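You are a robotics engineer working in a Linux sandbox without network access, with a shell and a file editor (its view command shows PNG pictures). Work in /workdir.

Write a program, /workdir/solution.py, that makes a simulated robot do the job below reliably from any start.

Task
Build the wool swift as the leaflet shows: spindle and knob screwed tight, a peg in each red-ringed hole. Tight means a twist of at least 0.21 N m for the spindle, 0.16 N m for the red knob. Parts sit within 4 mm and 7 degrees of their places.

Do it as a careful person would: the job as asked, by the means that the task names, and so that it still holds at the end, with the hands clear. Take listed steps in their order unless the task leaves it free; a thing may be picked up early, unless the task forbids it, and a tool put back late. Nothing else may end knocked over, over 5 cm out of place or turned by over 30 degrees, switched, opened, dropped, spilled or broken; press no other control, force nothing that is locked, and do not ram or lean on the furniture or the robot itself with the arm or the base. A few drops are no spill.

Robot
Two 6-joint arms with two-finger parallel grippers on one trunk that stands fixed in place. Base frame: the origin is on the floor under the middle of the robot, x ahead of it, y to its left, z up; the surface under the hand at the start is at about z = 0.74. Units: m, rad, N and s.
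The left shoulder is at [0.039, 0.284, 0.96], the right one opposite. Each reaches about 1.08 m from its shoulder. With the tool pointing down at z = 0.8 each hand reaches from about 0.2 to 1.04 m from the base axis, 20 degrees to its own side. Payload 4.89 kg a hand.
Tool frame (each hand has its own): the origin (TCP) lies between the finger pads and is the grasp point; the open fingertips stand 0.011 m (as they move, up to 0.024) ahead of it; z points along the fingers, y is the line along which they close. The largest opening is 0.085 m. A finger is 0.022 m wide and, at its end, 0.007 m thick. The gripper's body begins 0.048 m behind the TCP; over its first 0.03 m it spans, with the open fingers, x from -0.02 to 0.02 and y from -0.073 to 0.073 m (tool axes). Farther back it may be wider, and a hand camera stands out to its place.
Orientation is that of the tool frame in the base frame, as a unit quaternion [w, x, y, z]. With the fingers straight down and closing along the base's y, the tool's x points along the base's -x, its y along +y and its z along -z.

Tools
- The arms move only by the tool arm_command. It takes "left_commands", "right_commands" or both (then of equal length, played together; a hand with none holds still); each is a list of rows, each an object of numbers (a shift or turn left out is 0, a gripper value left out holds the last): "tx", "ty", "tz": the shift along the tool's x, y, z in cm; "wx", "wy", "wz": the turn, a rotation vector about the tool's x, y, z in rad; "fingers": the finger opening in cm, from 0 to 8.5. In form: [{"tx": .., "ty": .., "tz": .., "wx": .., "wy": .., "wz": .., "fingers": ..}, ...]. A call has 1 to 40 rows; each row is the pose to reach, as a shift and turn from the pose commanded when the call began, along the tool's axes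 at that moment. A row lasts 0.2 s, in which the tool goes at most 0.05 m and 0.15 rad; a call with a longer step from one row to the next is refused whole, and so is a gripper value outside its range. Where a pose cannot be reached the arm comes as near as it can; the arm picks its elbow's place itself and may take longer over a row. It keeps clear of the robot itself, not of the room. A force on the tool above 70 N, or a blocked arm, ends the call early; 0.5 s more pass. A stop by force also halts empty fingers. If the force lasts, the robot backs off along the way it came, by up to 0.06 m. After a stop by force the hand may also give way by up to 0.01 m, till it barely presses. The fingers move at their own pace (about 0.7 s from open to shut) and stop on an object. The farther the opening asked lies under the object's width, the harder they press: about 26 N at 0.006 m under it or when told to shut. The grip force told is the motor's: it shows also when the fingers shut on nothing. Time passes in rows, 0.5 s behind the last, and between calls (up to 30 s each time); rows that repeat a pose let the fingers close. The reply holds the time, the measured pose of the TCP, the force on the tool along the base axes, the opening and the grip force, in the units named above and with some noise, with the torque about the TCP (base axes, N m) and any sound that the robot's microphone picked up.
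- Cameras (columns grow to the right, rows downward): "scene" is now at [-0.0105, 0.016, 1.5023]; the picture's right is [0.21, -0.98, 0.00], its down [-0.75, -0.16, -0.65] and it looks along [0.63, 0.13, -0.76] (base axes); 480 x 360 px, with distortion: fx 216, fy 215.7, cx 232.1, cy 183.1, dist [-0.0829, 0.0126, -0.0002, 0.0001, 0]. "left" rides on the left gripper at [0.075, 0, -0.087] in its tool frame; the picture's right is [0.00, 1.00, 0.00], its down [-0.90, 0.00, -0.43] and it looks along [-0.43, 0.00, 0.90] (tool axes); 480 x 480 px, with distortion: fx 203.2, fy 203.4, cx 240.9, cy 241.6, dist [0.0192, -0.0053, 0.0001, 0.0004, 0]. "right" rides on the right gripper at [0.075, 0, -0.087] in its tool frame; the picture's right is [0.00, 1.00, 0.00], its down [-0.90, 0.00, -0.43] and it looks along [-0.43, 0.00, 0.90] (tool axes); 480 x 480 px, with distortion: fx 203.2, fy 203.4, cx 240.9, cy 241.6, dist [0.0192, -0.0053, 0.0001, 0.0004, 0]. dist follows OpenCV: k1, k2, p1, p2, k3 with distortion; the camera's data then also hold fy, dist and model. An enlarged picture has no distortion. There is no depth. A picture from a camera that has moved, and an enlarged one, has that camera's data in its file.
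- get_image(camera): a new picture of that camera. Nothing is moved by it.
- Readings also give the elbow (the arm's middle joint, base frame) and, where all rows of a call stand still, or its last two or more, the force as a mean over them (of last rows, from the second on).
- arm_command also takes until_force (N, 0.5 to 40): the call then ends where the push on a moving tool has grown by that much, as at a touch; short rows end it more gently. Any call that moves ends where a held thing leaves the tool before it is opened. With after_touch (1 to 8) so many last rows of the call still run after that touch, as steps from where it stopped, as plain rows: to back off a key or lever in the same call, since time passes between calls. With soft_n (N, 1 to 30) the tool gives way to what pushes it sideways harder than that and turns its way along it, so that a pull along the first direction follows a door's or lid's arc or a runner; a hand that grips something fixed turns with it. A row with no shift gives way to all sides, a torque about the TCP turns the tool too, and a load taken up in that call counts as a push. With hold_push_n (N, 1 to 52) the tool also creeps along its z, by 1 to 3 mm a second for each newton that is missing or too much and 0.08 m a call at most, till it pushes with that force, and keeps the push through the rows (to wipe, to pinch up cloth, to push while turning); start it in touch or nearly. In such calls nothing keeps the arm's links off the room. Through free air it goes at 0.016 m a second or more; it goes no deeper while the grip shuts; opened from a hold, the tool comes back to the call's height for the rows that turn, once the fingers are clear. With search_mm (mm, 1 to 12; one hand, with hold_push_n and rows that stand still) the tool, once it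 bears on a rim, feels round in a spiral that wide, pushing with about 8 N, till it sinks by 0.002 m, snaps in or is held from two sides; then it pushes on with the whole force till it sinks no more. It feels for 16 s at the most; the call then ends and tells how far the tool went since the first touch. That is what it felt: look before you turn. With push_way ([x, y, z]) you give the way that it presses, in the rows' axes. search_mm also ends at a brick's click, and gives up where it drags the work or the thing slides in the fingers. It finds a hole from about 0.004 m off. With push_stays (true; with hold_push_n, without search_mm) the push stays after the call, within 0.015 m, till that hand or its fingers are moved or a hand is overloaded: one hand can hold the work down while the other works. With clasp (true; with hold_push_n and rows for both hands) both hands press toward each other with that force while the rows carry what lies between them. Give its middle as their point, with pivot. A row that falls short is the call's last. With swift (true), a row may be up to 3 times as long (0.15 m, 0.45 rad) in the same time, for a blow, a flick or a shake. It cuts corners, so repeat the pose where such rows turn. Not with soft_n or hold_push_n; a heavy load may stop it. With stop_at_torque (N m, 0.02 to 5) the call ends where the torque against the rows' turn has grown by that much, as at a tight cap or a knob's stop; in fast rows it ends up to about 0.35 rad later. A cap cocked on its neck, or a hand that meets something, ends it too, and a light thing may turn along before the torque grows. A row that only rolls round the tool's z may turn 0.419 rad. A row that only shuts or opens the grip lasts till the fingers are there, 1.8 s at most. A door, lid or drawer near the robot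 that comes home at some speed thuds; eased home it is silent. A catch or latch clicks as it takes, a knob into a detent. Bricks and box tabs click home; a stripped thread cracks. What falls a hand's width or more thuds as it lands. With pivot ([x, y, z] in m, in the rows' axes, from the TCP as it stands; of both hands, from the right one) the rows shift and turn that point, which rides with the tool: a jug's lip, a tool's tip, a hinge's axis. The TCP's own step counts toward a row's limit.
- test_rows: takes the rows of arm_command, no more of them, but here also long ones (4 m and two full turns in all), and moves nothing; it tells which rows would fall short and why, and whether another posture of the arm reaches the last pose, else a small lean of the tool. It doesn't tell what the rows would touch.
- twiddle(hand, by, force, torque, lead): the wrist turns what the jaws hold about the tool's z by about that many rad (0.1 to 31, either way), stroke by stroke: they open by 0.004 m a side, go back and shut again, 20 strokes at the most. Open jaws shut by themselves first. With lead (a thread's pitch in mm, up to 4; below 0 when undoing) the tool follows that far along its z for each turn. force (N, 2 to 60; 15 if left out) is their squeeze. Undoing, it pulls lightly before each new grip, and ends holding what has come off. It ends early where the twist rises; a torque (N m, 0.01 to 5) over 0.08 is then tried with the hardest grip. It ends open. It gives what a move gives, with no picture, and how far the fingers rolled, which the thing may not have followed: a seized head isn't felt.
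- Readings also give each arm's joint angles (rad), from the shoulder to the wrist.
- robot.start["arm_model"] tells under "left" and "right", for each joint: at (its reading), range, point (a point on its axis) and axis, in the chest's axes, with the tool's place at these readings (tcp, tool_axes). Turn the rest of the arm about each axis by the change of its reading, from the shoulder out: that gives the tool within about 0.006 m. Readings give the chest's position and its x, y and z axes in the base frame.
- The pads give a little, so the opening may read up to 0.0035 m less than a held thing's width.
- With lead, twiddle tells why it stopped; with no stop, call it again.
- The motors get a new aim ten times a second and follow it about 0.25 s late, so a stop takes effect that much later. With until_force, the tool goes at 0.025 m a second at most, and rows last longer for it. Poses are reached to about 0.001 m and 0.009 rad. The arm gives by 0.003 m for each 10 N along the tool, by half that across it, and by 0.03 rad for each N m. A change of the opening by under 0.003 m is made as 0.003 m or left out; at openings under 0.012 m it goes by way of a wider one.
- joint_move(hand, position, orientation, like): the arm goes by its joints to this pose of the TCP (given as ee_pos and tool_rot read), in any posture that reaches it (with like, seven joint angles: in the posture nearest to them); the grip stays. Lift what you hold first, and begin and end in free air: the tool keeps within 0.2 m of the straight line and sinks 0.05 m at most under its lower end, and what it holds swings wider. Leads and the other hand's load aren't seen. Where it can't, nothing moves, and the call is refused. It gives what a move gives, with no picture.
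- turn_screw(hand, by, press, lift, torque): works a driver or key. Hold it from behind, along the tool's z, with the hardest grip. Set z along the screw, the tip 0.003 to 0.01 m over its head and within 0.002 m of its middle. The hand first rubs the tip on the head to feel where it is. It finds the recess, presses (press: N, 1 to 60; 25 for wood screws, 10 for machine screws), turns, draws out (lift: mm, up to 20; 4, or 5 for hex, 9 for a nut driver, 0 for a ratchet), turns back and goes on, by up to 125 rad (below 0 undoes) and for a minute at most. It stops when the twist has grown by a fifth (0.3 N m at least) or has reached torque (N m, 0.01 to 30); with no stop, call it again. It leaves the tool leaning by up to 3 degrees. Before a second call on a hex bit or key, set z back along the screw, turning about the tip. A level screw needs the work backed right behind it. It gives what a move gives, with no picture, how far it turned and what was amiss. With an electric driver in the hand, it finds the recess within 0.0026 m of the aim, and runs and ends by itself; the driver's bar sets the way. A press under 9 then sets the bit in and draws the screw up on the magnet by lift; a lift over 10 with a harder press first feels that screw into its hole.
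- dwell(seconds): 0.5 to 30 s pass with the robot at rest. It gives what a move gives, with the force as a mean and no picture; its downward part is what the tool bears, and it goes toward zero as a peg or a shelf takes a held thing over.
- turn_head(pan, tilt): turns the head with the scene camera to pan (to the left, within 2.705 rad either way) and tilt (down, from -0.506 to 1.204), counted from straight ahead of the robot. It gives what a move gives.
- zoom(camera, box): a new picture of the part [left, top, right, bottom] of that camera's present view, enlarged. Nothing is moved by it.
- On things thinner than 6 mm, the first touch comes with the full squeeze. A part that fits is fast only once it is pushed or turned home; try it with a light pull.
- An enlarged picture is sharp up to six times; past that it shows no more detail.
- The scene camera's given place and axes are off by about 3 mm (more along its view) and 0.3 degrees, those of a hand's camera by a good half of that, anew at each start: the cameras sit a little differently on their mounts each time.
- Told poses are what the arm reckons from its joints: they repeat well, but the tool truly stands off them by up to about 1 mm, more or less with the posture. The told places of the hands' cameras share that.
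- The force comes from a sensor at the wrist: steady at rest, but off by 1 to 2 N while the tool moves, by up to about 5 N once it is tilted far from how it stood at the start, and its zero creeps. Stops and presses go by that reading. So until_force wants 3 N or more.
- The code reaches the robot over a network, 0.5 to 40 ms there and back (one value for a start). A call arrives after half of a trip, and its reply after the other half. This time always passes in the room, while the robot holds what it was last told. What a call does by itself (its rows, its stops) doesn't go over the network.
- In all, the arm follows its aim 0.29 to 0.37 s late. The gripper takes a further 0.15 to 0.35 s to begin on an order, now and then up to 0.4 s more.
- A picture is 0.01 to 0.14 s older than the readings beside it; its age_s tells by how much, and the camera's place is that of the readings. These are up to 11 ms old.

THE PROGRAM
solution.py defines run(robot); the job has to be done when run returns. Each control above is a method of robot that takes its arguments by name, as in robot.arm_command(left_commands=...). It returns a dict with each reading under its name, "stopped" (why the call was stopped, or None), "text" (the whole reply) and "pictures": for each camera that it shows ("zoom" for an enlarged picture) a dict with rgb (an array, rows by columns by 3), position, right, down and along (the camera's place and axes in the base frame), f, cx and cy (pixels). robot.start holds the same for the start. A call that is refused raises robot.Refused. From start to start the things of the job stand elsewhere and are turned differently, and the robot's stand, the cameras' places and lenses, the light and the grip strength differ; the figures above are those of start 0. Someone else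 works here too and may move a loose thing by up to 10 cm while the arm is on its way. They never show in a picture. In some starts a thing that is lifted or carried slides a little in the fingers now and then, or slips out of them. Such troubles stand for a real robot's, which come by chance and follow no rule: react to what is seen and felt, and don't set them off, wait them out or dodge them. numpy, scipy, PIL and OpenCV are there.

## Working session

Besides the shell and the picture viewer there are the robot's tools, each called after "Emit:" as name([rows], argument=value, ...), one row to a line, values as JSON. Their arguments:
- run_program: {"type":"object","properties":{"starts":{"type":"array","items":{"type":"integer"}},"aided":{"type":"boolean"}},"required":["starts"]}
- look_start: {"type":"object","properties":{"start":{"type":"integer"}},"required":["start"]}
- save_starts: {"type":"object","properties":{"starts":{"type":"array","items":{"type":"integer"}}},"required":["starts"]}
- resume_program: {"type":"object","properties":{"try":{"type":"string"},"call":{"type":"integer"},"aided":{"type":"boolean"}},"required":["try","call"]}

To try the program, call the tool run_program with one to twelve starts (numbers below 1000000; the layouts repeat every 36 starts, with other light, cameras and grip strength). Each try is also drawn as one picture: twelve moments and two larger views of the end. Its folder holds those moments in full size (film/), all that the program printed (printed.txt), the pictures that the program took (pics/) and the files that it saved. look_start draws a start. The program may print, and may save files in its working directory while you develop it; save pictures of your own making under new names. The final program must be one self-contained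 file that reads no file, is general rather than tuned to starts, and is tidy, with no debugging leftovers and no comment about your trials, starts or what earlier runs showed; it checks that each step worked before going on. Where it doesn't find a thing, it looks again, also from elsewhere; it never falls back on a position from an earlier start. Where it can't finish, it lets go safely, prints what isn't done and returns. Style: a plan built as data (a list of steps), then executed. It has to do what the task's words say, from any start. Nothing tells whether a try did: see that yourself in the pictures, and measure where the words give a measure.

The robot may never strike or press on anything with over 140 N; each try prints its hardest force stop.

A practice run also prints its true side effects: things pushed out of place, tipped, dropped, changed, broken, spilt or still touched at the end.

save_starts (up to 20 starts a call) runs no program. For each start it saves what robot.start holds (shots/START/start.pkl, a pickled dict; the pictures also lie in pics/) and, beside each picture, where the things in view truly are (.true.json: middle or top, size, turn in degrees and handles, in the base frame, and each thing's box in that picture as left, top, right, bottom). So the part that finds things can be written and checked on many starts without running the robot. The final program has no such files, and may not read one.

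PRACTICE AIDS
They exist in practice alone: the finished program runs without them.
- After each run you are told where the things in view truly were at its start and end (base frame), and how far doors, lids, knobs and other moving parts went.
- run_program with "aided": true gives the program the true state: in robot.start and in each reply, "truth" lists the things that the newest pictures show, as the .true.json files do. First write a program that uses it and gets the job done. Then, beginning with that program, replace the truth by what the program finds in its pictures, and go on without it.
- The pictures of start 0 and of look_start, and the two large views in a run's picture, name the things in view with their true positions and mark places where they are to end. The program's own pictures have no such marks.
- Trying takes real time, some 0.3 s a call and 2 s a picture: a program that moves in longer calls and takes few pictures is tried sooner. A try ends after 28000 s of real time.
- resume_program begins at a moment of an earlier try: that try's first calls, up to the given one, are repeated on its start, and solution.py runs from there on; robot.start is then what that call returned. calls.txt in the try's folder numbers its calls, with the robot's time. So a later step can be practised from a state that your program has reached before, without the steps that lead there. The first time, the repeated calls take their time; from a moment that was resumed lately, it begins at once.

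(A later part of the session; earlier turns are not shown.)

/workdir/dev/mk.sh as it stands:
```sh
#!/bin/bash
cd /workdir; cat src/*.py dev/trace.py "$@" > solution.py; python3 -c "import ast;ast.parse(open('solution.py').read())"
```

```bash
cd /workdir; cat src/c_vision.py src/d_search.py; cat dev/trace.py
```

```text
# ---------------------------------------------------------------- pictures and edge matching

MATCHED, WELL_MATCHED = 0.55, 0.78


class Picture:
    """One picture with its camera's corrected pose and the solids of the hand that took it."""

    def __init__(self, data, correction, hand):
        self.told = frame(data["position"])
        self.told[:3, :3] = np.stack([data["right"], data["down"], data["along"]], -1)
        self.pose = self.told @ correction
        self.focal = float(data["f"])
        self.centre = np.array([data["cx"], data["cy"]], float)
        self.rgb = cv2.GaussianBlur(np.asarray(data["rgb"], np.float32) / 255, (0, 0), 0.8)
        self.hand = hand

    @property
    def eye(self):
        return self.pose[:3, 3]

    def pixels(self, points):
        local = carry(inverse(self.pose), points)
        return self.focal * local[..., :2] / np.maximum(local[..., 2:], 1e-3) + self.centre

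    def colours(self, pixels):
        maps = pixels.reshape(len(pixels), -1, 2).astype(np.float32)
        found = cv2.remap(self.rgb, maps, None, cv2.INTER_LINEAR, borderMode=cv2.BORDER_REPLICATE)
        return found.reshape(*pixels.shape[:-1], 3)

    def shows(self, points, own=(), others=()):
        """Which points lie in the picture, hidden neither by their own thing nor by anything else."""
        pixels = self.pixels(points)
        shown = ((pixels > 3) & (pixels < np.array(self.rgb.shape[1::-1]) - 4)).all(-1)
        nearer = points + 2 * MM * unit(self.eye - points)
        for solids, margin, ends in ((own, -0.25 * MM, points), (others, 0.8 * MM, nearer), (self.hand, 1.5 * MM, points)):
            for solid in solids:
                shown[shown] &= ~solid.hides(self.eye, ends[shown], margin)
        return shown


class EdgeProfiles:
    """How strongly a picture changes across each visible stroke of a model, near where it is expected."""

    def __init__(self, picture, bodies, others, reach):
        own = [solid.moved(pose) for shape, pose in bodies for solid in shape.solids]
        points, spans = [], []
        for shape, pose in bodies:
            strokes = shape.edges(carry(inverse(pose), picture.eye))
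            points.append(carry(pose, strokes[:, 0]))
            spans.append(strokes[:, 1] @ pose[:3, :3].T)
        points, spans = np.vstack(points), np.vstack(spans)
        shown = picture.shows(points, own, others)
        self.picture, self.points = picture, points[shown]
        self.pixels = picture.pixels(self.points)
        along = picture.pixels(self.points + spans[shown]) - self.pixels
        self.normals = unit(along)[:, ::-1] * (1, -1)
        self.scale = picture.focal / np.linalg.norm(self.points - picture.eye, axis=-1)
        self.half = int(min(reach * self.scale.max(initial=0), 150)) + 4
        self.strength = np.zeros((len(self.points), 2 * self.half + 1), np.float32)
        if len(self.points):
            across = np.arange(-self.half - 1, self.half + 2)[None, :, None, None] * self.normals[:, None, None]
            taps = np.linspace(-0.8, 0.8, 5)[None, None, :, None] * along[:, None, None]
            colour = picture.colours(self.pixels[:, None, None] + across + taps).mean(2)
            self.strength = np.linalg.norm(colour[:, 2:] - colour[:, :-2], axis=-1) / 2

    def shifts(self, twists, centre):
        """Pixels by which each stroke moves along its normal, for each small motion about a centre."""
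        moves = twists[:, None, :3] + np.cross(twists[:, None, 3:], self.points - centre)
        moved = self.picture.pixels(self.points + moves * 0.01)
        return ((moved - self.pixels) * self.normals).sum(-1).T / 0.01

    def votes(self, shifts, slack):
        """For each column of shifts, the summed edge evidence within some slack of the shifted strokes."""
        evidence = self.strength / (self.strength + 0.03)
        width = 2 * int(round(slack * np.median(self.scale))) + 1
        evidence = cv2.blur(cv2.dilate(evidence, np.ones((1, width), np.uint8)), (width, 1))
        columns = np.clip(np.rint(shifts).astype(int) + self.half, 0, 2 * self.half)
        return np.take_along_axis(evidence, columns, 1).sum(0)

    def nearest(self, slack):
        """The offset in pixels of the best edge near each stroke, and the trust in it."""
        strength = self.strength
        offsets = np.arange(1 - self.half, self.half)
        left, middle, right = strength[:, :-2], strength[:, 1:-1], strength[:, 2:]
        width = np.maximum(slack * self.scale, 1.2)[:, None]
        merit = (middle >= left) * (middle > right) * middle / (middle + 0.02) * np.exp(-0.5 * (offsets / width) ** 2)
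        rows, best = np.arange(len(merit)), merit.argmax(1)
        left, middle, right = left[rows, best], middle[rows, best], right[rows, best]
        fraction = np.clip((right - left) / np.maximum(2 * (2 * middle - left - right), 1e-6), -0.5, 0.5)
        return offsets[best] + fraction, merit[rows, best]


def twists_of(axes, shift=(0, 0, 0), turn=(0, 0, 0)):
    """Motions along and about the axes of a pose, by these mm and degrees; those of size zero are left out."""
    rows = [np.r_[axis * size * MM, 0, 0, 0] for axis, size in zip(axes[:3, :3].T, shift) if size]
    rows += [np.r_[0, 0, 0, axis * size * DEG] for axis, size in zip(axes[:3, :3].T, turn) if size]
    return np.array(rows).reshape(-1, 6)


def motion(twist, centre):
    return frame(centre + twist[:3], twist[3:]) @ frame(-centre)


@dataclass
class Match:
    """The motion that brings a model onto the picture's edges, and the share of strokes that found one,
    taken for the motion that they pin down worst."""
    motion: np.ndarray
    support: float
    strokes: int


def match(pictures, bodies, others, centre, wide, fine):
    """Fits rigidly joined bodies: a search over the wide motions, then least squares over all motions."""
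    size = max(np.linalg.norm(carry(pose, np.array(shape.strokes)[:, 0]) - centre, axis=-1).max()
               for shape, pose in bodies)
    travels = np.linalg.norm(wide[:, :3], axis=-1) + size * np.linalg.norm(wide[:, 3:], axis=-1)

    def profiles(moved, reach):
        placed = [(shape, moved @ pose) for shape, pose in bodies]
        found = [EdgeProfiles(picture, placed, others, reach) for picture in pictures]
        return [each for each in found if len(each.points)]

    moved = np.eye(4)
    for share in (1.0, 0.22):
        slack = max(share * travels.max() / 20, 0.15 * MM)
        steps = [spread(-share, share, 2 * slack / travel) for travel in travels]
        grid = np.stack(np.meshgrid(*steps), -1).reshape(-1, len(wide))
        views = profiles(moved, share * travels.sum())
        if not views:
            return Match(np.eye(4), 0.0, 0)
        votes = sum(view.votes(view.shifts(wide, carry(moved, centre)) @ grid.T, slack) for view in views)
        best = grid[np.argmax(votes * (1 - 0.01 * (grid ** 2).sum(-1)))]
        moved = motion(best @ wide, carry(moved, centre)) @ moved

    twists = np.vstack([wide, fine])
    total = np.zeros(len(twists))
    for slack in (0.9, 0.6, 0.4, 0.3, 0.3):
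        views = profiles(moved, (slack + 0.5) * 2 * MM)
        if not views:
            return Match(np.eye(4), 0.0, 0)
        shifts = np.vstack([view.shifts(twists, carry(moved, centre)) for view in views])
        offsets, trust = np.hstack([view.nearest(slack * MM) for view in views])
        weighted = shifts.T * trust / 1.5 ** 2
        step = np.linalg.solve(weighted @ shifts + np.eye(len(twists)), weighted @ offsets - total)
        total += step
        moved = motion(step @ twists, carry(moved, centre)) @ moved
    trust = np.hstack([view.nearest(0.5 * MM)[1] for view in views])
    telling = np.c_[np.ones(len(trust)), shifts[:, :len(wide)] ** 2]
    return Match(moved, float(((trust > 0.25) @ telling / (telling.sum(0) + 1e-9)).min()), len(trust))


def best_of(matches):
    """The best of some matches, taken in the order of their likelihood; a good one ends the choice."""
    best = None
    for found in matches:
        if best is None or found.support > best.support + 0.08:
            best = found
        if best.support > WELL_MATCHED:
            break
    return best


def mount_correction(pictures, shape, pose, others):
    """How the camera truly sits, from pictures of one resting part taken with the hand turned differently."""
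    mount_sizes, part_twists = ((2.5, 2.5, 2.5), (0.25, 0.25, 0.25)), twists_of(np.eye(4), (9, 9, 0.3), (0, 0, 3))
    lying = twists_of(np.eye(4), (7, 7, 0), (0, 0, 2))
    centre = pose[:3, 3]
    rows, offsets, trusts, correction = [], [], [], inverse(pictures[0].told) @ pictures[0].pose
    for picture in pictures:
        found = match([picture], [(shape, pose)], others, centre, lying, twists_of(np.eye(4), (0, 0, 3), (0.3, 0.3, 0)))
        if found.support < MATCHED:
            continue
        view = EdgeProfiles(picture, [(shape, found.motion @ pose)], others, MM)
        offset, trust = view.nearest(0.3 * MM)
        expected = picture.pixels(carry(inverse(found.motion), view.points))
        offsets.append(offset + ((view.pixels - expected) * view.normals).sum(-1))
        trusts.append(trust)
        rows.append(np.hstack([-view.shifts(twists_of(picture.pose, *mount_sizes), picture.eye),
                               view.shifts(part_twists, centre)]))
    if len(rows) < 3:
        raise Trouble("too few good pictures to check the camera's mount")
    shifts, offsets = np.vstack(rows), np.hstack(offsets)
    weighted = shifts.T * np.hstack(trusts) / 3.0 ** 2
    step = np.linalg.solve(weighted @ shifts + np.eye(shifts.shape[1]), weighted @ offsets)
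    if np.average((shifts @ step - offsets) ** 2, weights=np.hstack(trusts)) > 2.5 ** 2:
        raise Trouble("the pictures for checking the camera's mount disagree")
    return correction @ motion(step[:6] @ twists_of(np.eye(4), *mount_sizes), np.zeros(3))


# ---------------------------------------------------------------- finding things anywhere on the table

def likeness(rgb, colour):
    """How well colours agree with a colour's spans, from 0 to 1."""
    red, green, blue = np.moveaxis(rgb + 0.02, -1, 0)
    miss = 0.0
    for value, (low, high), soft in zip((np.log(red / green), np.log(blue / green), green), colour, (0.05, 0.04, 0.12)):
        miss = miss + ((value - np.clip(value, low, high)) / soft) ** 2
    return np.exp(-miss)


def colour_share(pictures, kind, pose, others=()):
    """How well the visible spots of a thing show its colour."""
    points = carry(pose, kind.spots)
    found = [likeness(picture.colours(picture.pixels(points)[None])[0], kind.colour)[picture.shows(points, (), others)]
             for picture in pictures]
    found = np.hstack(found)
    return float(found.mean()) if len(found) else 0.5


class TopView:
    """Pictures merged into a view from above of one level: its colours and its edges in eight directions."""
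    CELL = 3 * MM
    LOW, HIGH = np.array([0.15, -0.66]), np.array([1.2, 1.08])

    def __init__(self, pictures, height):
        cells = np.rint((self.HIGH - self.LOW) / self.CELL).astype(int)
        xs, ys = (low + (np.arange(2 * count) - 0.5) * self.CELL / 2 for low, count in zip(self.LOW, cells))
        fine = np.stack([*np.meshgrid(xs, ys, indexing="ij"), np.full((len(xs), len(ys)), height)], -1)
        self.steepness = np.zeros(cells, np.float32)
        self.rgb = np.zeros((*cells, 3), np.float32)
        self.edges = np.zeros((8, *cells), np.float32)
        for picture in pictures:
            self.add(picture, fine, tuple(cells[::-1]))

    def add(self, picture, fine, size):
        sparse = fine[2::4, 2::4]
        shown = picture.shows(sparse.reshape(-1, 3)).reshape(sparse.shape[:2]).astype(np.uint8)
        steepness = cv2.erode(shown, np.ones((3, 3), np.uint8)) * unit(picture.eye - sparse)[..., 2]
        steepness = cv2.resize(steepness.astype(np.float32), size, interpolation=cv2.INTER_NEAREST)
        better = steepness > self.steepness
        rgb = picture.colours(picture.pixels(fine))
        down, across = (cv2.Sobel(rgb, cv2.CV_32F, *order) / 8 for order in ((0, 1), (1, 0)))
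        xx, yy, xy = (down ** 2).sum(-1), (across ** 2).sum(-1), (down * across).sum(-1)
        size_of_change = np.sqrt(np.hypot(xx - yy, 2 * xy))
        direction = np.arctan2(2 * xy, xx - yy) / 2
        for index in range(8):
            agreement = np.maximum(np.cos(2 * (direction - index * np.pi / 8)), 0) ** 2
            evidence = cv2.dilate(agreement * size_of_change / (size_of_change + 0.04), np.ones((3, 3), np.uint8))
            self.edges[index][better] = cv2.resize(evidence, size, interpolation=cv2.INTER_AREA)[better]
        self.rgb[better] = cv2.resize(rgb, size, interpolation=cv2.INTER_AREA)[better]
        self.steepness = np.maximum(self.steepness, steepness)

    def candidates(self, kind, rest):
        """The most likely poses of a thing that rests so, best first."""
        eye = carry(inverse(rest), Z * 9.0)
        strokes = kind.shape.edges(eye)
        for solid in kind.shape.solids:
            strokes = strokes[~solid.hides(eye, strokes[:, 0], -0.3 * MM)]
        heights = carry(rest, strokes[:, 0])[:, 2]
        strokes = strokes[np.abs(heights - level_of(kind, rest)) < 11 * MM]
        strokes = strokes[np.linspace(0, len(strokes) - 1, min(len(strokes), 70)).astype(int)]
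        rim = int(kind.radius / self.CELL) + 3
        layers = np.pad(np.vstack([self.edges, likeness(self.rgb, kind.colour)[None].astype(np.float32)]),
                        ((0, 0), (rim, rim), (rim, rim)))
        rows, columns = self.steepness.shape

        def mean_under(points, layer_numbers):
            total = np.zeros((rows, columns), np.float32)
            for (row, column), layer in zip(np.rint(points[:, :2] / self.CELL).astype(int) + rim, layer_numbers):
                total += layers[layer, row:row + rows, column:column + columns]
            return total / len(points)

        best, best_yaw = np.zeros((2, rows, columns), np.float32)
        for yaw in spread(0, kind.period_at(rest), 5 * MM / kind.radius)[:-1]:
            pose = spin(Z * yaw) @ rest
            spans = strokes[:, 1] @ pose[:3, :3].T
            directions = np.rint(np.arctan2(spans[:, 1], spans[:, 0]) / (np.pi / 8) + 4).astype(int) % 8
            score = (mean_under(carry(pose, strokes[:, 0]), directions)
                     * (0.15 + mean_under(carry(pose, kind.spots), itertools.repeat(8))))
            best_yaw[score > best] = yaw
            best = np.maximum(best, score)
        for _ in range(40):
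            row, column = np.unravel_index(best.argmax(), best.shape)
            yield frame((*(self.LOW + self.CELL * np.array([row, column])), 0), Z * best_yaw[row, column]) @ rest
            cv2.circle(best, (int(column), int(row)), max(4, int(0.3 * kind.radius / self.CELL)), 0.0, -1)

    def front_edge(self):
        """Where the table ends toward the robot: the nearest strong step from floor colours to the bluer top."""
        red, green, blue = np.moveaxis(self.rgb + 0.02, -1, 0)
        ys = self.LOW[1] + self.CELL * np.arange(red.shape[1])
        seen = (self.steepness > 0) & (ys > -0.3) & (ys < 0.7)
        rows = np.flatnonzero((seen.sum(1) > 100) & (self.LOW[0] + self.CELL * np.arange(len(red)) < 0.6))
        blueness = np.array([np.median(np.log(blue / red)[row, seen[row]]) for row in rows])
        rises = np.array([np.median(blueness[i:i + 5]) - np.median(blueness[max(i - 5, 0):i]) for i in range(3, len(rows) - 5)])
        strong = np.flatnonzero(rises > 0.07)
        first = strong[0] + 3 + np.argmax(np.diff(blueness)[strong[0] + 2:strong[0] + 8]) if len(strong) else 3
        return float(self.LOW[0] + self.CELL * rows[first])


def level_of(kind, rest):
    """The height at which a resting thing shows its outline best."""
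    return float(carry(rest, kind.spots)[:, 2].mean())


def flat_twists(kind, pose, reach, turn=None):
    """The motions left to a thing that rests on a top: along it and, unless it is an upright ring, about its normal."""
    turn = turn or min(reach * MM / kind.radius, kind.period_at(pose) / 2, 23 * DEG) / DEG
    along = pose[:3, 0] if is_upright(pose) else pose[:3, 2]
    return twists_of(spin(Z * bearing(along)), (reach, reach, 0), (0, 0, turn))


def notch_agrees(pictures, kind, pose, others=()):
    """The two feet look the same but for the notch, which shows on top of the lower one."""
    if kind is not FOOT_BELOW and kind is not FOOT_ABOVE:
        return True
    views = [EdgeProfiles(picture, [(notch_shape(), pose)], others, 2 * MM) for picture in pictures]
    edges = np.hstack([view.strength.max(1) for view in views])
    return len(edges) <= 3 or (np.median(edges) > 0.028) == (kind is FOOT_BELOW)


def refit(pictures, kind, pose, reach, others=()):
    """The merit and the pose of a resting thing, fitted within so many mm of a guess."""
    near = [picture for picture in pictures if picture.shows(carry(pose, kind.spots)).any()]
    if not near:
        return 0.0, pose
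    if kind.is_round:
        near = [max(near, key=lambda picture: picture.shows(carry(pose, kind.spots)).sum() + unit(picture.eye - pose[:3, 3])[2])]
    found = match(near, [(kind.shape, pose)], others, pose[:3, 3], flat_twists(kind, pose, reach), HEIGHT_PLAY)
    fitted = found.motion @ pose
    merit = found.support * colour_share(near, kind, fitted, others) * notch_agrees(near, kind, fitted, others)
    return merit, raised(fitted, pose[2, 3] - fitted[2, 3])


def sightings(pictures, kind, rest, allowed, count=4):
    """Rough poses of a thing that rests so, as (merit, pose) pairs."""
    guesses = filter(allowed, TopView(pictures, level_of(kind, rest)).candidates(kind, rest))
    return [refit(pictures, kind, pose, 6) for pose in itertools.islice(guesses, count)]


HEIGHT_PLAY = twists_of(np.eye(4), (0, 0, 0.5))


# ---- development tracing
import pickle,traceback,time
np.set_printoptions(precision=4,suppress=True,linewidth=200)
LOG=open('log.txt','w'); T0=time.time(); _D={'n':0,'link':None,'calls':0,'b':None}
def log(*a):
    l=_D['link']; LOG.write(f"[{_D['calls']} {l.state['time_s'] if l else 0:.0f}s] "+' '.join(map(str,a))+'\n'); LOG.flush()
def print(*a): log('>>',*a)
def mm(v): return '('+' '.join(f'{x*1000:.1f}' for x in np.atleast_1d(v))+')'
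def dg(v): return '('+' '.join(f'{x/DEG:.1f}' for x in np.atleast_1d(v))+')'
TN={'spacer':'wooden spacer','collar':'brass collar','knob':'red knob'}
def terr(part,pose=None):
    pose=part.pose if pose is None else pose
    T=[t for t in _D['link'].state.get('truth') or [] if t['name']==TN.get(part.name,part.name.split(' ')[0] if part.kind is PEG else part.name)]
    if not T or pose is None: return ''
    c=carry(pose,Z*(0.025 if part.kind is SPINDLE else 0.0345 if part.kind is PEG else 0))
    t=min(T,key=lambda t:np.linalg.norm(c-t['centre']))
    return 'err'+mm(c-t['centre'])+(f" yaw{wrapped(bearing(pose[:3,0])-t['yaw']*DEG,np.pi)/DEG:.1f}" if not part.kind.is_round else '')+(f" tilt{t['tilt']}" if t['tilt'] else '')
def wrap(cls,name):
    def deco(f):
        g=getattr(cls,name); setattr(cls,name,lambda *a,**k:f(g,*a,**k))
    return deco
@wrap(Link,'call')
def _(g,s,control,**k):
    _D['link']=s; r=g(s,control,**k); _D['calls']+=1
    if r.get('stopped') and 'changed by as much' not in r['stopped']: log('  STOP',control,r['stopped'][:150])
    for line in r['text'].split('\n'):
        if line.strip() and 'of its own' not in line and not line.startswith(('time_s','left_','right_','chest','head pan','stopped','fingers rolled','strokes','right joints','left joints')) and line[:25] not in _D.setdefault('said',[])[-1:]: _D['said'].append(line[:25] if control in('zoom','dwell') else ''); log('  TEXT',line[:150])
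    if control=='twiddle': log('  twiddle',round(k['by'],1),r['text'].split('head pan')[1][22:].replace('\n',' | ')[:200],'z',r['right_ee_pos'][2])
    return r
@wrap(Arm,'zoom')
def _(g,s,box):
    p=g(s,box); _D['n']+=1; p.n=_D['n']
    pickle.dump(dict(n=len([f for f in _D.setdefault('z',[])]),told=p.told,pose=p.pose,focal=p.focal,centre=p.centre,rgb=cv2.imencode('.png',s.link.state['pictures']['zoom']['rgb'])[1],tool=s.pose,opening=s.opening,side=s.side,grasp=s.grasp,held=s.held and s.held.name,parts={n:(q.pose,q.built) for n,q in _D['b'].bench.parts.items()},truth=s.link.state.get('truth')),open(f'p{p.n:03d}.pkl','wb')); return p
_match=match; LAST=[]
def match(pictures,bodies,others,centre,wide,fine):
    f=_match(pictures,bodies,others,centre,wide,fine); LAST.append((f,bodies,others,centre)); return f
def overlay(picture,tag):
    if not hasattr(picture,'ov'):
        picture.ov=np.ascontiguousarray(cv2.resize((np.clip(picture.rgb,0,1)*255).astype(np.uint8),None,fx=1.5,fy=1.5,interpolation=cv2.INTER_CUBIC)[:,:,::-1]); picture.fn=f"ov{picture.n:03d}.jpg"; picture.ty=0
    f,bodies,others,centre=max(LAST,key=lambda e:e[0].support)
    v=EdgeProfiles(picture,[(s,f.motion@p) for s,p in bodies],others,MM)
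    if len(v.points):
        off,tr=v.nearest(0.3*MM)
        for px,t in zip(v.pixels,tr): cv2.circle(picture.ov,tuple(np.rint(((px+0.5)*1.5-0.5)*8).astype(int).tolist()),10,(0,255,0) if t>0.25 else (0,0,255),-1,cv2.LINE_AA,3)
    picture.ty+=18; cv2.putText(picture.ov,f'{tag} {f.support:.2f}',(4,picture.ty+10),0,0.55,(255,0,255),2); cv2.imwrite(picture.fn,picture.ov,[1,85]); return picture.fn[:-4]
@wrap(Mover,'track')
def _(g,s,picture,parts,centre,*a,**k):
    LAST.clear(); r=g(s,picture,parts,centre,*a,**k); f=best_of(e[0] for e in LAST)
    log('  track',overlay(picture,parts[0].name),parts[0].name,'OK' if r else 'NO',f'{f.support:.2f}/{f.strokes}',mm(carry(f.motion,centre)-centre),dg(turn_of(f.motion)[2]),terr(parts[0]),'' if r else f'colour {colour_share([picture],parts[0].kind,f.motion@parts[0].pose,s.bench.solids(*parts)):.2f}'); return r
@wrap(Mover,'check_grasp')
def _(g,s,arm,picture):
    LAST.clear(); before=arm.grasp
    try: g(s,arm,picture)
    finally: log('  grasp',overlay(picture,'held'),arm.held.name,*[f'{e[0].support:.2f}/{e[0].strokes}' for e in LAST],mm((arm.grasp-before)[:3,3]),dg(turn_of(arm.grasp@inverse(before))),terr(arm.held,arm.load))
@wrap(Arm,'feel')
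def _(g,s,*w,**k):
    r=g(s,*w,**k); log('  feel',s.side[0],k.get('force',4),'hit' if r else 'free',mm((s.pose-w[-1])[:3,3]),'F',np.round(s.reading('contact_force')).astype(int)); return r
@wrap(Arm,'settle')
def _(g,s,goal):
    c=_D['calls']; g(s,goal); e=inverse(goal)@s.pose
    if _D['calls']-c>1: log('  settle',_D['calls']-c,mm(e[:3,3]),dg(turn_of(e)))
@wrap(Arm,'shut_on')
def _(g,s,*a):
    try: g(s,*a)
    finally: log('  shut',s.side[0],mm(s.opening),s.reading('grasp_force'))
def yaws(): return ' '.join(f"{t['name']}:{t['yaw']:.0f}/{t['centre'][2]}" for t in _D['link'].state.get('truth') or [] if t['name'] in('spindle','red knob','lower foot','dark arm'))
FELT=[]
@wrap(Arm,'moment')
def _(g,s,c):
    r=g(s,c); FELT.append(r-s.rest_moment); return r
@wrap(Handler,'tighten')
def _(g,s,*a):
    FELT.clear(); y=yaws(); r=g(s,*a); log('  tighten',r,f'zero {s.right.rest_moment:.2f}',' '.join(f'{x*100:.0f}' for x in FELT),'|',y,'->',yaws()); return r
@wrap(Bench,'shift')
def _(g,s,part,moved):
    d=carry(moved,part.pose[:3,3])-part.pose[:3,3]
    if np.linalg.norm(d)>0.012: log('  MOVED',part.name,mm(d),dg(turn_of(moved)[2]))
    g(s,part,moved)
@wrap(Planner,'plan')
def _(g,s,part,*a):
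    m=g(s,part,*a)
    if m is None: log('  plan NONE',part.name,np.round(part.pose[:3,3],3)); return m
    log('  plan',part.name,f"{m.arm.side[0]} w{m.width*1000:.0f}/{m.opening*1000:.0f} lean{angle_between(m.tool[:3,2],-Z)/DEG:.0f} yaw{bearing(-m.tool[:3,0])/DEG:.0f}",np.round(part.pose[:3,3],3),'' if m.is_last else f'VIA {np.round(m.goal[:2,3],2)}'); return m
_mc=mount_correction
def mount_correction(*a):
    c=_mc(*a); log('  mount',mm(c[:3,3]),np.round(turn_of(c)/DEG,2)); return c
@wrap(Handler,'__init__')
def _(g,s,robot):
    R=globals().get('RESUME')
    if R:
        now=dict(robot.start); first=R['start']
        class Old: start=first
        g(s,Old); s.link.robot=robot; s.link.state.update(now); [x.lose_aim() for x in s.arms]; _D['calls']=R['calls']; s.bench.front=R['front']; _D['start']=first
        for n,(p,built) in R['parts'].items(): s.bench[n].pose,s.bench[n].built=p,built
        for x,c in zip(s.arms,R['corr']): x.correction=c
        del PLAN[:[f'Done: {p[0]}.' for p in PLAN].index(R['words'])+1]
    else:
        g(s,robot); st={k:v for k,v in robot.start.items() if k!='truth'}
        st['pictures']={k:{**{kk:vv for kk,vv in v.items() if kk!='truth'},'rgb':np.zeros_like(v['rgb'])} for k,v in st['pictures'].items() if k!='scene'}; _D['start']=st
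    _D['b']=s
    if globals().get('UNTIL'): del PLAN[[UNTIL in p[0] for p in PLAN].index(True)+1:]
_print=print
def print(*a):
    _print(*a,f'(wall {time.time()-T0:.0f} cpu {time.process_time():.0f})' if str(a[0]).startswith('Done') else ''); b=_D['b']
    if b and str(a[0]).startswith('Done'):
        pickle.dump(dict(parts={n:(p.pose,p.built) for n,p in b.bench.parts.items()},front=b.bench.front,corr=[x.correction for x in b.arms],start=_D['start'],calls=_D['calls'],words=a[0]),open(f"state{_D['calls']}.pkl",'wb'))
_run=run
def run(robot):
    try: _run(robot)
    except Exception:
        log('CRASH','\n'.join(l for l in traceback.format_exc().split('\n') if 'lambda' not in l and '^^' not in l and 'File' not in l)[-700:])
    import builtins; LL=open('log.txt').read().strip().split('\n'); builtins.print(sum('>> Trouble' in l for l in LL),'troubles;',LL[-1][:160])
```

```bash
cd /workdir; dev/mk.sh; wc -l solution.py
```

```text
2029 solution.py
```

Emit:
run_program(starts=[14,15,16,17,18,19], aided=true)

```text
start 14: the program ran to its end; ended at 1066 s after 346 calls; force stops 0; side effects: none; picture: runs/033_start14/film.png
truly, at the start (base frame, m): lower foot middle [0.717, 0.261, 0.753], turned 166.0 degrees; upper foot middle [0.648, 0.108, 0.753], turned -172.0 degrees; wooden spacer middle [0.672, -0.23, 0.775], turned -83.0 degrees; bearing ring middle [0.635, -0.172, 0.768], turned -83.0 degrees; dark arm middle [0.746, 0.629, 0.749], turned -159.0 degrees; pale arm middle [0.781, 0.368, 0.749], turned -5.0 degrees; brass collar middle [0.593, -0.239, 0.768], turned -83.0 degrees; peg middle [0.844, -0.147, 0.798], turned -83.0 degrees; peg middle [0.851, -0.207, 0.798], turned -83.0 degrees; peg middle [0.789, -0.153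, 0.798], turned -83.0 degrees; peg middle [0.796, -0.213, 0.798], turned -83.0 degrees; spindle middle [0.425, -0.016, 0.753], turned 94.0 degrees; red knob middle [0.737, -0.225, 0.776], turned -83.0 degrees; parts board middle [0.713, -0.193, 0.752], turned -83.0 degrees
truly, at the end (base frame, m): lower foot middle [0.42, 0.154, 0.753], turned -135.0 degrees; upper foot middle [0.42, 0.155, 0.753], turned 135.0 degrees; wooden spacer middle [0.42, 0.154, 0.791], turned -55.0 degrees; bearing ring middle [0.419, 0.154, 0.806], turned -83.0 degrees; dark arm middle [0.42, 0.154, 0.82], turned 90.0 degrees; pale arm middle [0.42, 0.154, 0.82], turned 0.0 degrees; brass collar middle [0.42, 0.154, 0.833], turned -31.0 degrees; peg middle [0.27, 0.154, 0.863], turned -47.0 degrees; peg middle [0.57, 0.154, 0.863], turned -57.0 degrees; peg middle [0.42, 0.304, 0.863], turned -46.0 degrees; peg middle [0.42, 0.004, 0.863], turned -44.0 degrees; spindle middle [0.42, 0.154, 0.798], turned 164.0 degrees; red knob middle [0.42, 0.154, 0.852], turned -56.0 degrees; lavender basket middle [0.62, -0.795, 0.775], turned -90.0 degrees; sieve plate middle [0.56, -0.88, 0.752], turned -90.0 degrees; onion dome middle [0.715, -0.795, 0.775], turned -90.0 degrees
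0 troubles; [346 1066s] >> Done: move the hands clear. (wall 1490 cpu 47)

start 15: the program ran to its end; ended at 402 s after 176 calls; force stops 0; side effects: none; picture: runs/033_start15/film.png
truly, at the start (base frame, m): lower foot middle [0.864, 0.263, 0.753], turned 139.0 degrees; upper foot middle [0.652, 0.064, 0.753], turned 155.0 degrees; wooden spacer middle [0.716, -0.145, 0.775], turned -90.0 degrees; bearing ring middle [0.686, -0.083, 0.768], turned -90.0 degrees; dark arm middle [0.859, 0.479, 0.749], turned 1.0 degrees; pale arm middle [0.831, 0.628, 0.749], turned -16.0 degrees; brass collar middle [0.636, -0.145, 0.768], turned -90.0 degrees; peg middle [0.896, -0.083, 0.798], turned -90.0 degrees; peg middle [0.896, -0.143, 0.798], turned -90.0 degrees; peg middle [0.841, -0.083, 0.798], turned -90.0 degrees; peg middle [0.841, -0.143, 0.798], turned -90.0 degrees; spindle middle [0.827, -0.246, 0.753], turned -36.0 degrees; red knob middle [0.781, -0.148, 0.776], turned -90.0 degrees; parts board middle [0.761, -0.113, 0.752], turned -90.0 degrees
truly, at the end (base frame, m): lower foot middle [0.485, 0.154, 0.753], turned -143.0 degrees; upper foot middle [0.652, 0.064, 0.753], turned 155.0 degrees; wooden spacer middle [0.716, -0.145, 0.775], turned -90.0 degrees; bearing ring middle [0.686, -0.083, 0.768], turned -90.0 degrees; dark arm middle [0.859, 0.479, 0.749], turned 1.0 degrees; pale arm middle [0.831, 0.628, 0.749], turned -16.0 degrees; brass collar middle [0.636, -0.145, 0.768], turned -90.0 degrees; peg middle [0.896, -0.083, 0.798], turned -90.0 degrees; peg middle [0.896, -0.143, 0.798], turned -90.0 degrees; peg middle [0.841, -0.083, 0.798], turned -90.0 degrees; peg middle [0.841, -0.143, 0.798], turned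 -90.0 degrees; spindle middle [0.827, -0.246, 0.753], turned -36.0 degrees; red knob middle [0.781, -0.148, 0.776], turned -90.0 degrees; sieve plate middle [0.66, -0.83, 0.752], turned -90.0 degrees; lavender basket middle [0.72, -0.745, 0.775], turned -90.0 degrees
20 troubles; [174 391s] >> Not done: lay the lower foot, notch up; check the cameras; lay the upper foot across it; stand the spindle in the feet; screw the spindle tight; s

start 16: the program ran to its end; ended at 1265 s after 408 calls; force stops 0; side effects: none; picture: runs/033_start16/film.png
truly, at the start (base frame, m): lower foot middle [0.85, 0.0, 0.753], turned -85.0 degrees; upper foot middle [0.516, 0.034, 0.753], turned 6.0 degrees; wooden spacer middle [0.714, -0.315, 0.775], turned -79.0 degrees; bearing ring middle [0.673, -0.26, 0.768], turned -79.0 degrees; dark arm middle [0.686, 0.355, 0.749], turned 11.0 degrees; pale arm middle [0.727, 0.52, 0.749], turned -2.0 degrees; brass collar middle [0.636, -0.33, 0.768], turned -79.0 degrees; peg middle [0.88, -0.221, 0.798], turned -79.0 degrees; peg middle [0.891, -0.28, 0.798], turned -79.0 degrees; peg middle [0.826, -0.231, 0.798], turned -79.0 degrees; peg middle [0.837, -0.29, 0.798], turned -79.0 degrees; spindle middle [0.927, -0.099, 0.753], turned -127.0 degrees; red knob middle [0.779, -0.306, 0.776], turned -79.0 degrees; parts board middle [0.753, -0.275, 0.752], turned -79.0 degrees
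truly, at the end (base frame, m): lower foot middle [0.463, 0.171, 0.753], turned -151.0 degrees; upper foot middle [0.463, 0.171, 0.753], turned -61.0 degrees; wooden spacer middle [0.463, 0.17, 0.791], turned -44.0 degrees; bearing ring middle [0.464, 0.171, 0.806], turned -53.0 degrees; dark arm middle [0.463, 0.17, 0.82], turned 74.0 degrees; pale arm middle [0.463, 0.171, 0.82], turned -16.0 degrees; brass collar middle [0.463, 0.171, 0.833], turned -35.0 degrees; peg middle [0.607, 0.129, 0.864], turned -61.0 degrees; peg middle [0.318, 0.212, 0.863], turned -31.0 degrees; peg middle [0.421, 0.026, 0.863], turned -63.0 degrees; peg middle [0.505, 0.315, 0.863], turned -29.0 degrees; spindle middle [0.463, 0.171, 0.798], turned 89.0 degrees; red knob middle [0.463, 0.171, 0.852], turned -45.0 degrees; lavender basket middle [0.67, -0.845, 0.775], turned -90.0 degrees
2 troubles; [408 1265s] >> Done: move the hands clear. (wall 1652 cpu 72)

start 17: the program ran to its end; ended at 1211 s after 414 calls; force stops 0; side effects: none; picture: runs/033_start17/film.png
truly, at the start (base frame, m): lower foot middle [0.92, 0.222, 0.753], turned 3.0 degrees; upper foot middle [0.562, 0.197, 0.753], turned -116.0 degrees; wooden spacer middle [0.594, -0.138, 0.775], turned -85.0 degrees; bearing ring middle [0.559, -0.079, 0.768], turned -85.0 degrees; dark arm middle [0.666, 0.419, 0.749], turned 0.0 degrees; pale arm middle [0.734, 0.618, 0.749], turned -6.0 degrees; brass collar middle [0.514, -0.144, 0.768], turned -85.0 degrees; peg middle [0.768, -0.061, 0.798], turned -85.0 degrees; peg middle [0.773, -0.121, 0.798], turned -85.0 degrees; peg middle [0.713, -0.066, 0.798], turned -85.0 degrees; peg middle [0.718, -0.126, 0.798], turned -85.0 degrees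; spindle middle [0.629, -0.3, 0.753], turned 24.0 degrees; red knob middle [0.659, -0.136, 0.776], turned -85.0 degrees; parts board middle [0.636, -0.102, 0.752], turned -85.0 degrees; leaflet middle [0.943, -0.137, 0.873], turned -93.0 degrees
truly, at the end (base frame, m): lower foot middle [0.425, 0.172, 0.753], turned 43.0 degrees; upper foot middle [0.425, 0.172, 0.753], turned -47.0 degrees; dark arm middle [0.426, 0.172, 0.82], turned -92.0 degrees; pale arm middle [0.426, 0.172, 0.82], turned -2.0 degrees; brass collar middle [0.426, 0.172, 0.833], turned -71.0 degrees; peg middle [0.576, 0.167, 0.863], turned -77.0 degrees; peg middle [0.276, 0.177, 0.864], turned -46.0 degrees; peg middle [0.421, 0.022, 0.863], turned -63.0 degrees; peg middle [0.43, 0.322, 0.863], turned -49.0 degrees; red knob middle [0.425, 0.172, 0.852], turned -83.0 degrees; lavender basket middle [0.67, -0.745, 0.775], turned -90.0 degrees; sieve plate middle [0.61, -0.83, 0.752], turned -90.0 degrees
3 troubles; [414 1211s] >> Done: move the hands clear. (wall 1641 cpu 71)

start 18: the program ran to its end; ended at 1659 s after 581 calls; force stops 0; side effects: none; picture: runs/033_start18/film.png
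truly, at the start (base frame, m): lower foot middle [0.784, 0.024, 0.753], turned -94.0 degrees; upper foot middle [0.49, 0.1, 0.753], turned 58.0 degrees; wooden spacer middle [0.588, -0.313, 0.775], turned -98.0 degrees; bearing ring middle [0.567, -0.247, 0.768], turned -98.0 degrees; dark arm middle [0.726, 0.304, 0.749], turned 0.0 degrees; pale arm middle [0.611, 0.499, 0.749], turned -25.0 degrees; brass collar middle [0.508, -0.301, 0.768], turned -98.0 degrees; peg middle [0.775, -0.277, 0.798], turned -98.0 degrees; peg middle [0.766, -0.336, 0.798], turned -98.0 degrees; peg middle [0.72, -0.269, 0.798], turned -98.0 degrees; peg middle [0.712, -0.328, 0.798], turned -98.0 degrees; spindle middle [0.665, -0.074, 0.753], turned 3.0 degrees; red knob middle [0.652, -0.325, 0.776], turned -98.0 degrees; parts board middle [0.637, -0.287, 0.752], turned -98.0 degrees
truly, at the end (base frame, m): lower foot middle [0.576, 0.069, 0.753], turned 58.0 degrees; upper foot middle [0.576, 0.068, 0.753], turned -32.0 degrees; wooden spacer middle [0.576, 0.069, 0.791], turned -81.0 degrees; bearing ring middle [0.576, 0.069, 0.806], turned -78.0 degrees; dark arm middle [0.576, 0.069, 0.82], turned -76.0 degrees; pale arm middle [0.576, 0.069, 0.82], turned 13.0 degrees; brass collar middle [0.576, 0.069, 0.833], turned -69.0 degrees; peg middle [0.864, -0.4, 0.798], turned -108.0 degrees; peg middle [0.844, -0.456, 0.798], turned -109.0 degrees; peg middle [0.813, -0.382, 0.798], turned -109.0 degrees; peg middle [0.793, -0.439, 0.798], turned -99.0 degrees; spindle middle [0.576, 0.069, 0.798], turned -125.0 degrees; red knob middle [0.576, 0.069, 0.852], turned -82.0 degrees; lavender basket middle [0.62, -0.895, 0.775], turned -90.0 degrees
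4 troubles; [580 1653s] >> Not done: put in the first peg; put in the second peg; put in the third peg; put in the fourth peg; check the arms' angle; move the hands clear.

start 19: the program ran to its end; ended at 1053 s after 314 calls; force stops 0; side effects: none; picture: runs/033_start19/film.png
truly, at the start (base frame, m): lower foot middle [0.629, 0.184, 0.753], turned 51.0 degrees; upper foot middle [0.711, -0.01, 0.753], turned -1.0 degrees; wooden spacer middle [0.606, -0.158, 0.775], turned -94.0 degrees; bearing ring middle [0.58, -0.094, 0.768], turned -94.0 degrees; dark arm middle [0.663, 0.586, 0.749], turned -25.0 degrees; pale arm middle [0.775, 0.364, 0.749], turned -175.0 degrees; brass collar middle [0.526, -0.153, 0.768], turned -94.0 degrees; peg middle [0.789, -0.108, 0.798], turned -94.0 degrees; peg middle [0.786, -0.167, 0.798], turned -94.0 degrees; peg middle [0.735, -0.104, 0.798], turned -94.0 degrees; peg middle [0.731, -0.164, 0.798], turned -94.0 degrees; spindle middle [0.841, 0.127, 0.753], turned 100.0 degrees; red knob middle [0.671, -0.165, 0.776], turned -94.0 degrees; parts board middle [0.653, -0.129, 0.752], turned -94.0 degrees
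truly, at the end (base frame, m): lower foot middle [0.461, 0.131, 0.753], turned 29.0 degrees; upper foot middle [0.461, 0.131, 0.753], turned -61.0 degrees; wooden spacer middle [0.462, 0.131, 0.791], turned -74.0 degrees; bearing ring middle [0.461, 0.131, 0.806], turned -94.0 degrees; dark arm middle [0.462, 0.131, 0.82], turned 74.0 degrees; pale arm middle [0.462, 0.131, 0.82], turned 164.0 degrees; brass collar middle [0.462, 0.131, 0.833], turned -58.0 degrees; peg middle [0.606, 0.09, 0.863], turned -76.0 degrees; peg middle [0.317, 0.171, 0.863], turned -61.0 degrees; peg middle [0.421, -0.013, 0.863], turned -76.0 degrees; peg middle [0.502, 0.276, 0.863], turned -48.0 degrees; spindle middle [0.461, 0.131, 0.798], turned -179.0 degrees; red knob middle [0.461, 0.131, 0.852], turned -72.0 degrees; lavender basket middle [0.62, -0.745, 0.775], turned -90.0 degrees; sieve plate middle [0.56, -0.83, 0.752], turned -90.0 degrees; onion dome middle [0.715, -0.745, 0.775], turned -90.0 degrees
0 troubles; [314 1054s] >> Done: move the hands clear. (wall 1438 cpu 47)
```

```bash
cd /workdir; grep -v "of its own" runs/033_start15/log.txt | cut -c1-190 | head -70
```

```text
[14 22s] >> Done: find the parts. (wall 51 cpu 15)
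[14 22s]   plan lower foot l w45/61 lean0 yaw-41 [0.864 0.261 0.753] 
[17 52s]   track ov009 lower foot OK 0.65/106 (-1.0 2.4 0.1) (-0.1) err(-1.5 0.3 0.0) yaw0.1 
[17 52s]   plan lower foot l w45/61 lean0 yaw-41 [0.863 0.263 0.753] 
[19 56s]   feel l 4 free (0.3 0.2 -0.2) F [0 0 0]
[20 56s]   track ov010 lower foot NO 0.54/90 (1.2 -0.8 0.3) (-0.1) err(-1.5 0.3 0.0) yaw0.1 colour 1.00
[21 58s] >> Looking for the lower foot. 
[27 66s]   plan lower foot l w45/61 lean0 yaw-41 [0.861 0.261 0.753] 
[29 73s]   track ov015 lower foot OK 0.66/106 (1.1 2.3 0.5) (-0.0) err(-1.6 0.3 0.0) yaw0.1 
[29 73s]   plan lower foot l w45/61 lean0 yaw-41 [0.862 0.263 0.753] 
[31 77s]   feel l 4 free (0.7 0.4 -0.2) F [0 0 0]
[32 77s]   track ov016 lower foot OK 0.64/90 (1.3 -0.7 0.4) (-0.1) err(-0.3 -0.4 0.0) yaw0.0 
[33 79s]   shut l (44.7) 42.6
[36 86s]   grasp ov017 lower foot 0.59/79 1.00/71 (1.2 -0.7 -5.1) (0.0 0.0 0.1) err(0.7 1.8 5.6) yaw-0.0
[37 90s]   feel l 4 hit (0.3 -0.9 13.1) F [ 0  0 -2]
[37 90s] >> Trouble: something is in the way of the lower foot. 
[39 93s] >> Trouble: there is no room to set the lower foot down. 
[41 97s] >> Trouble: there is no room to set the lower foot down. 
[43 102s] >> Trouble: there is no room to set the lower foot down. 
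[45 107s] >> Trouble: there is no room to set the lower foot down. 
[45 107s]   plan lower foot l w45/61 lean0 yaw-135 [0.493 0.149 0.798] 
[48 116s]   track ov018 lower foot NO 0.53/129 (3.4 -0.2 0.1) (-0.4) err(1.2 2.1 45.3) yaw-0.0 colour 0.75
[48 116s] >> Looking for the lower foot. 
[54 127s]   plan lower foot l w45/61 lean0 yaw-135 [0.489 0.146 0.753] 
[56 133s]   track ov023 lower foot OK 0.64/129 (2.8 1.4 1.0) (-0.3) err(0.1 0.7 0.0) yaw-0.3 
[56 133s]   plan lower foot l w45/61 lean0 yaw-135 [0.492 0.148 0.753] 
[58 137s]   feel l 4 free (1.0 -0.2 0.2) F [0 0 0]
[59 137s]   track ov024 lower foot OK 0.55/90 (0.7 -1.1 0.2) (0.3) err(0.8 -0.4 0.0) yaw-0.1 
[60 140s]   shut l (45.2) 42.4
[63 144s]   grasp ov025 lower foot 0.62/79 0.96/72 (0.9 -1.0 -5.2) (-0.0 -0.0 -0.2) err(0.8 0.9 5.1) yaw-0.8
[64 148s]   feel l 4 hit (0.1 0.0 13.3) F [ 0  0 -2]
[64 148s] >> Trouble: something is in the way of the lower foot. 
[66 151s] >> Trouble: there is no room to set the lower foot down. 
[68 156s] >> Trouble: there is no room to set the lower foot down. 
[70 160s] >> Trouble: there is no room to set the lower foot down. 
[72 165s] >> Trouble: there is no room to set the lower foot down. 
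[72 165s]   plan lower foot l w45/61 lean0 yaw-135 [0.493 0.15  0.798] 
[75 174s]   track ov026 lower foot NO 0.54/129 (1.8 -1.4 -0.0) (-1.0) err(1.7 1.9 44.9) yaw0.2 colour 0.71
[75 174s] >> Looking for the lower foot. 
[81 185s]   plan lower foot l w45/61 lean0 yaw-135 [0.487 0.145 0.753] 
[83 191s]   track ov031 lower foot NO 0.29/120 (-23.9 3.1 -0.2) (-6.6) err(-60.1 -71.1 0.0) yaw1.0 colour 0.50
[96 213s]   plan lower foot l w45/61 lean0 yaw45 [0.547 0.216 0.753] 
[99 226s]   track ov040 lower foot OK 0.69/129 (-0.2 -3.0 0.3) (-0.4) err(-0.4 -3.3 0.0) yaw0.4 
[99 226s]   plan lower foot l w45/61 lean0 yaw44 [0.547 0.213 0.753] 
[101 230s]   feel l 4 free (0.4 -0.0 0.2) F [0 0 0]
[102 230s]   track ov041 lower foot OK 0.63/92 (0.7 -0.1 0.4) (-0.1) err(0.3 -3.4 0.0) yaw0.3 
[103 232s]   shut l (45.2) 42.2
[107 242s]   grasp ov042 lower foot 0.49/79 0.90/73 (-2.0 -0.3 -5.2) (0.1 -0.1 0.5) err(0.9 1.2 4.9) yaw-0.5
[108 246s]   feel l 4 hit (-0.0 0.7 13.4) F [ 0  0 -2]
[108 246s] >> Trouble: something is in the way of the lower foot. 
[110 249s] >> Trouble: there is no room to set the lower foot down. 
[112 253s] >> Trouble: there is no room to set the lower foot down. 
[114 258s] >> Trouble: there is no room to set the lower foot down. 
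[116 263s] >> Trouble: there is no room to set the lower foot down. 
[116 263s]   plan lower foot l w45/61 lean0 yaw-135 [0.493 0.15  0.798] 
[119 271s]   track ov043 lower foot NO 0.46/129 (-3.7 4.6 -0.1) (-2.9) err(8.2 -3.8 45.3) yaw8.0 colour 0.51
[119 271s] >> Looking for the lower foot. 
[125 282s]   plan lower foot l w45/61 lean0 yaw-143 [0.482 0.153 0.753] 
[127 288s]   track ov048 lower foot NO 0.55/127 (4.0 1.5 0.2) (-0.1) err(-2.9 -0.6 0.0) yaw0.0 colour 0.90
[140 310s]   plan lower foot l w45/61 lean0 yaw-143 [0.486 0.153 0.753] 
[143 325s]   track ov057 lower foot OK 0.64/129 (-0.4 2.7 1.7) (-0.3) err(0.3 1.8 0.0) yaw0.1 
[143 325s]   plan lower foot l w45/61 lean0 yaw-143 [0.485 0.156 0.753] 
[145 329s]   feel l 4 free (0.3 -0.1 -0.3) F [0 0 0]
[146 329s]   track ov058 lower foot NO 0.54/90 (0.9 -1.7 0.1) (-0.0) err(0.3 1.8 0.0) yaw0.1 colour 0.92
[164 366s]   plan lower foot l w45/61 lean0 yaw-143 [0.485 0.154 0.753] 
[166 374s]   track ov069 lower foot NO 0.54/129 (1.3 1.1 0.2) (-0.4) err(-0.5 -0.3 0.0) yaw0.4 colour 0.90
[166 374s] >> Trouble: the lower foot was not found where a hand can take it. 
[168 377s] >> Trouble: there is no room to set the lower foot down. 
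[170 382s] >> Trouble: there is no room to set the lower foot down. 
[172 386s] >> Trouble: there is no room to set the lower foot down. 
```

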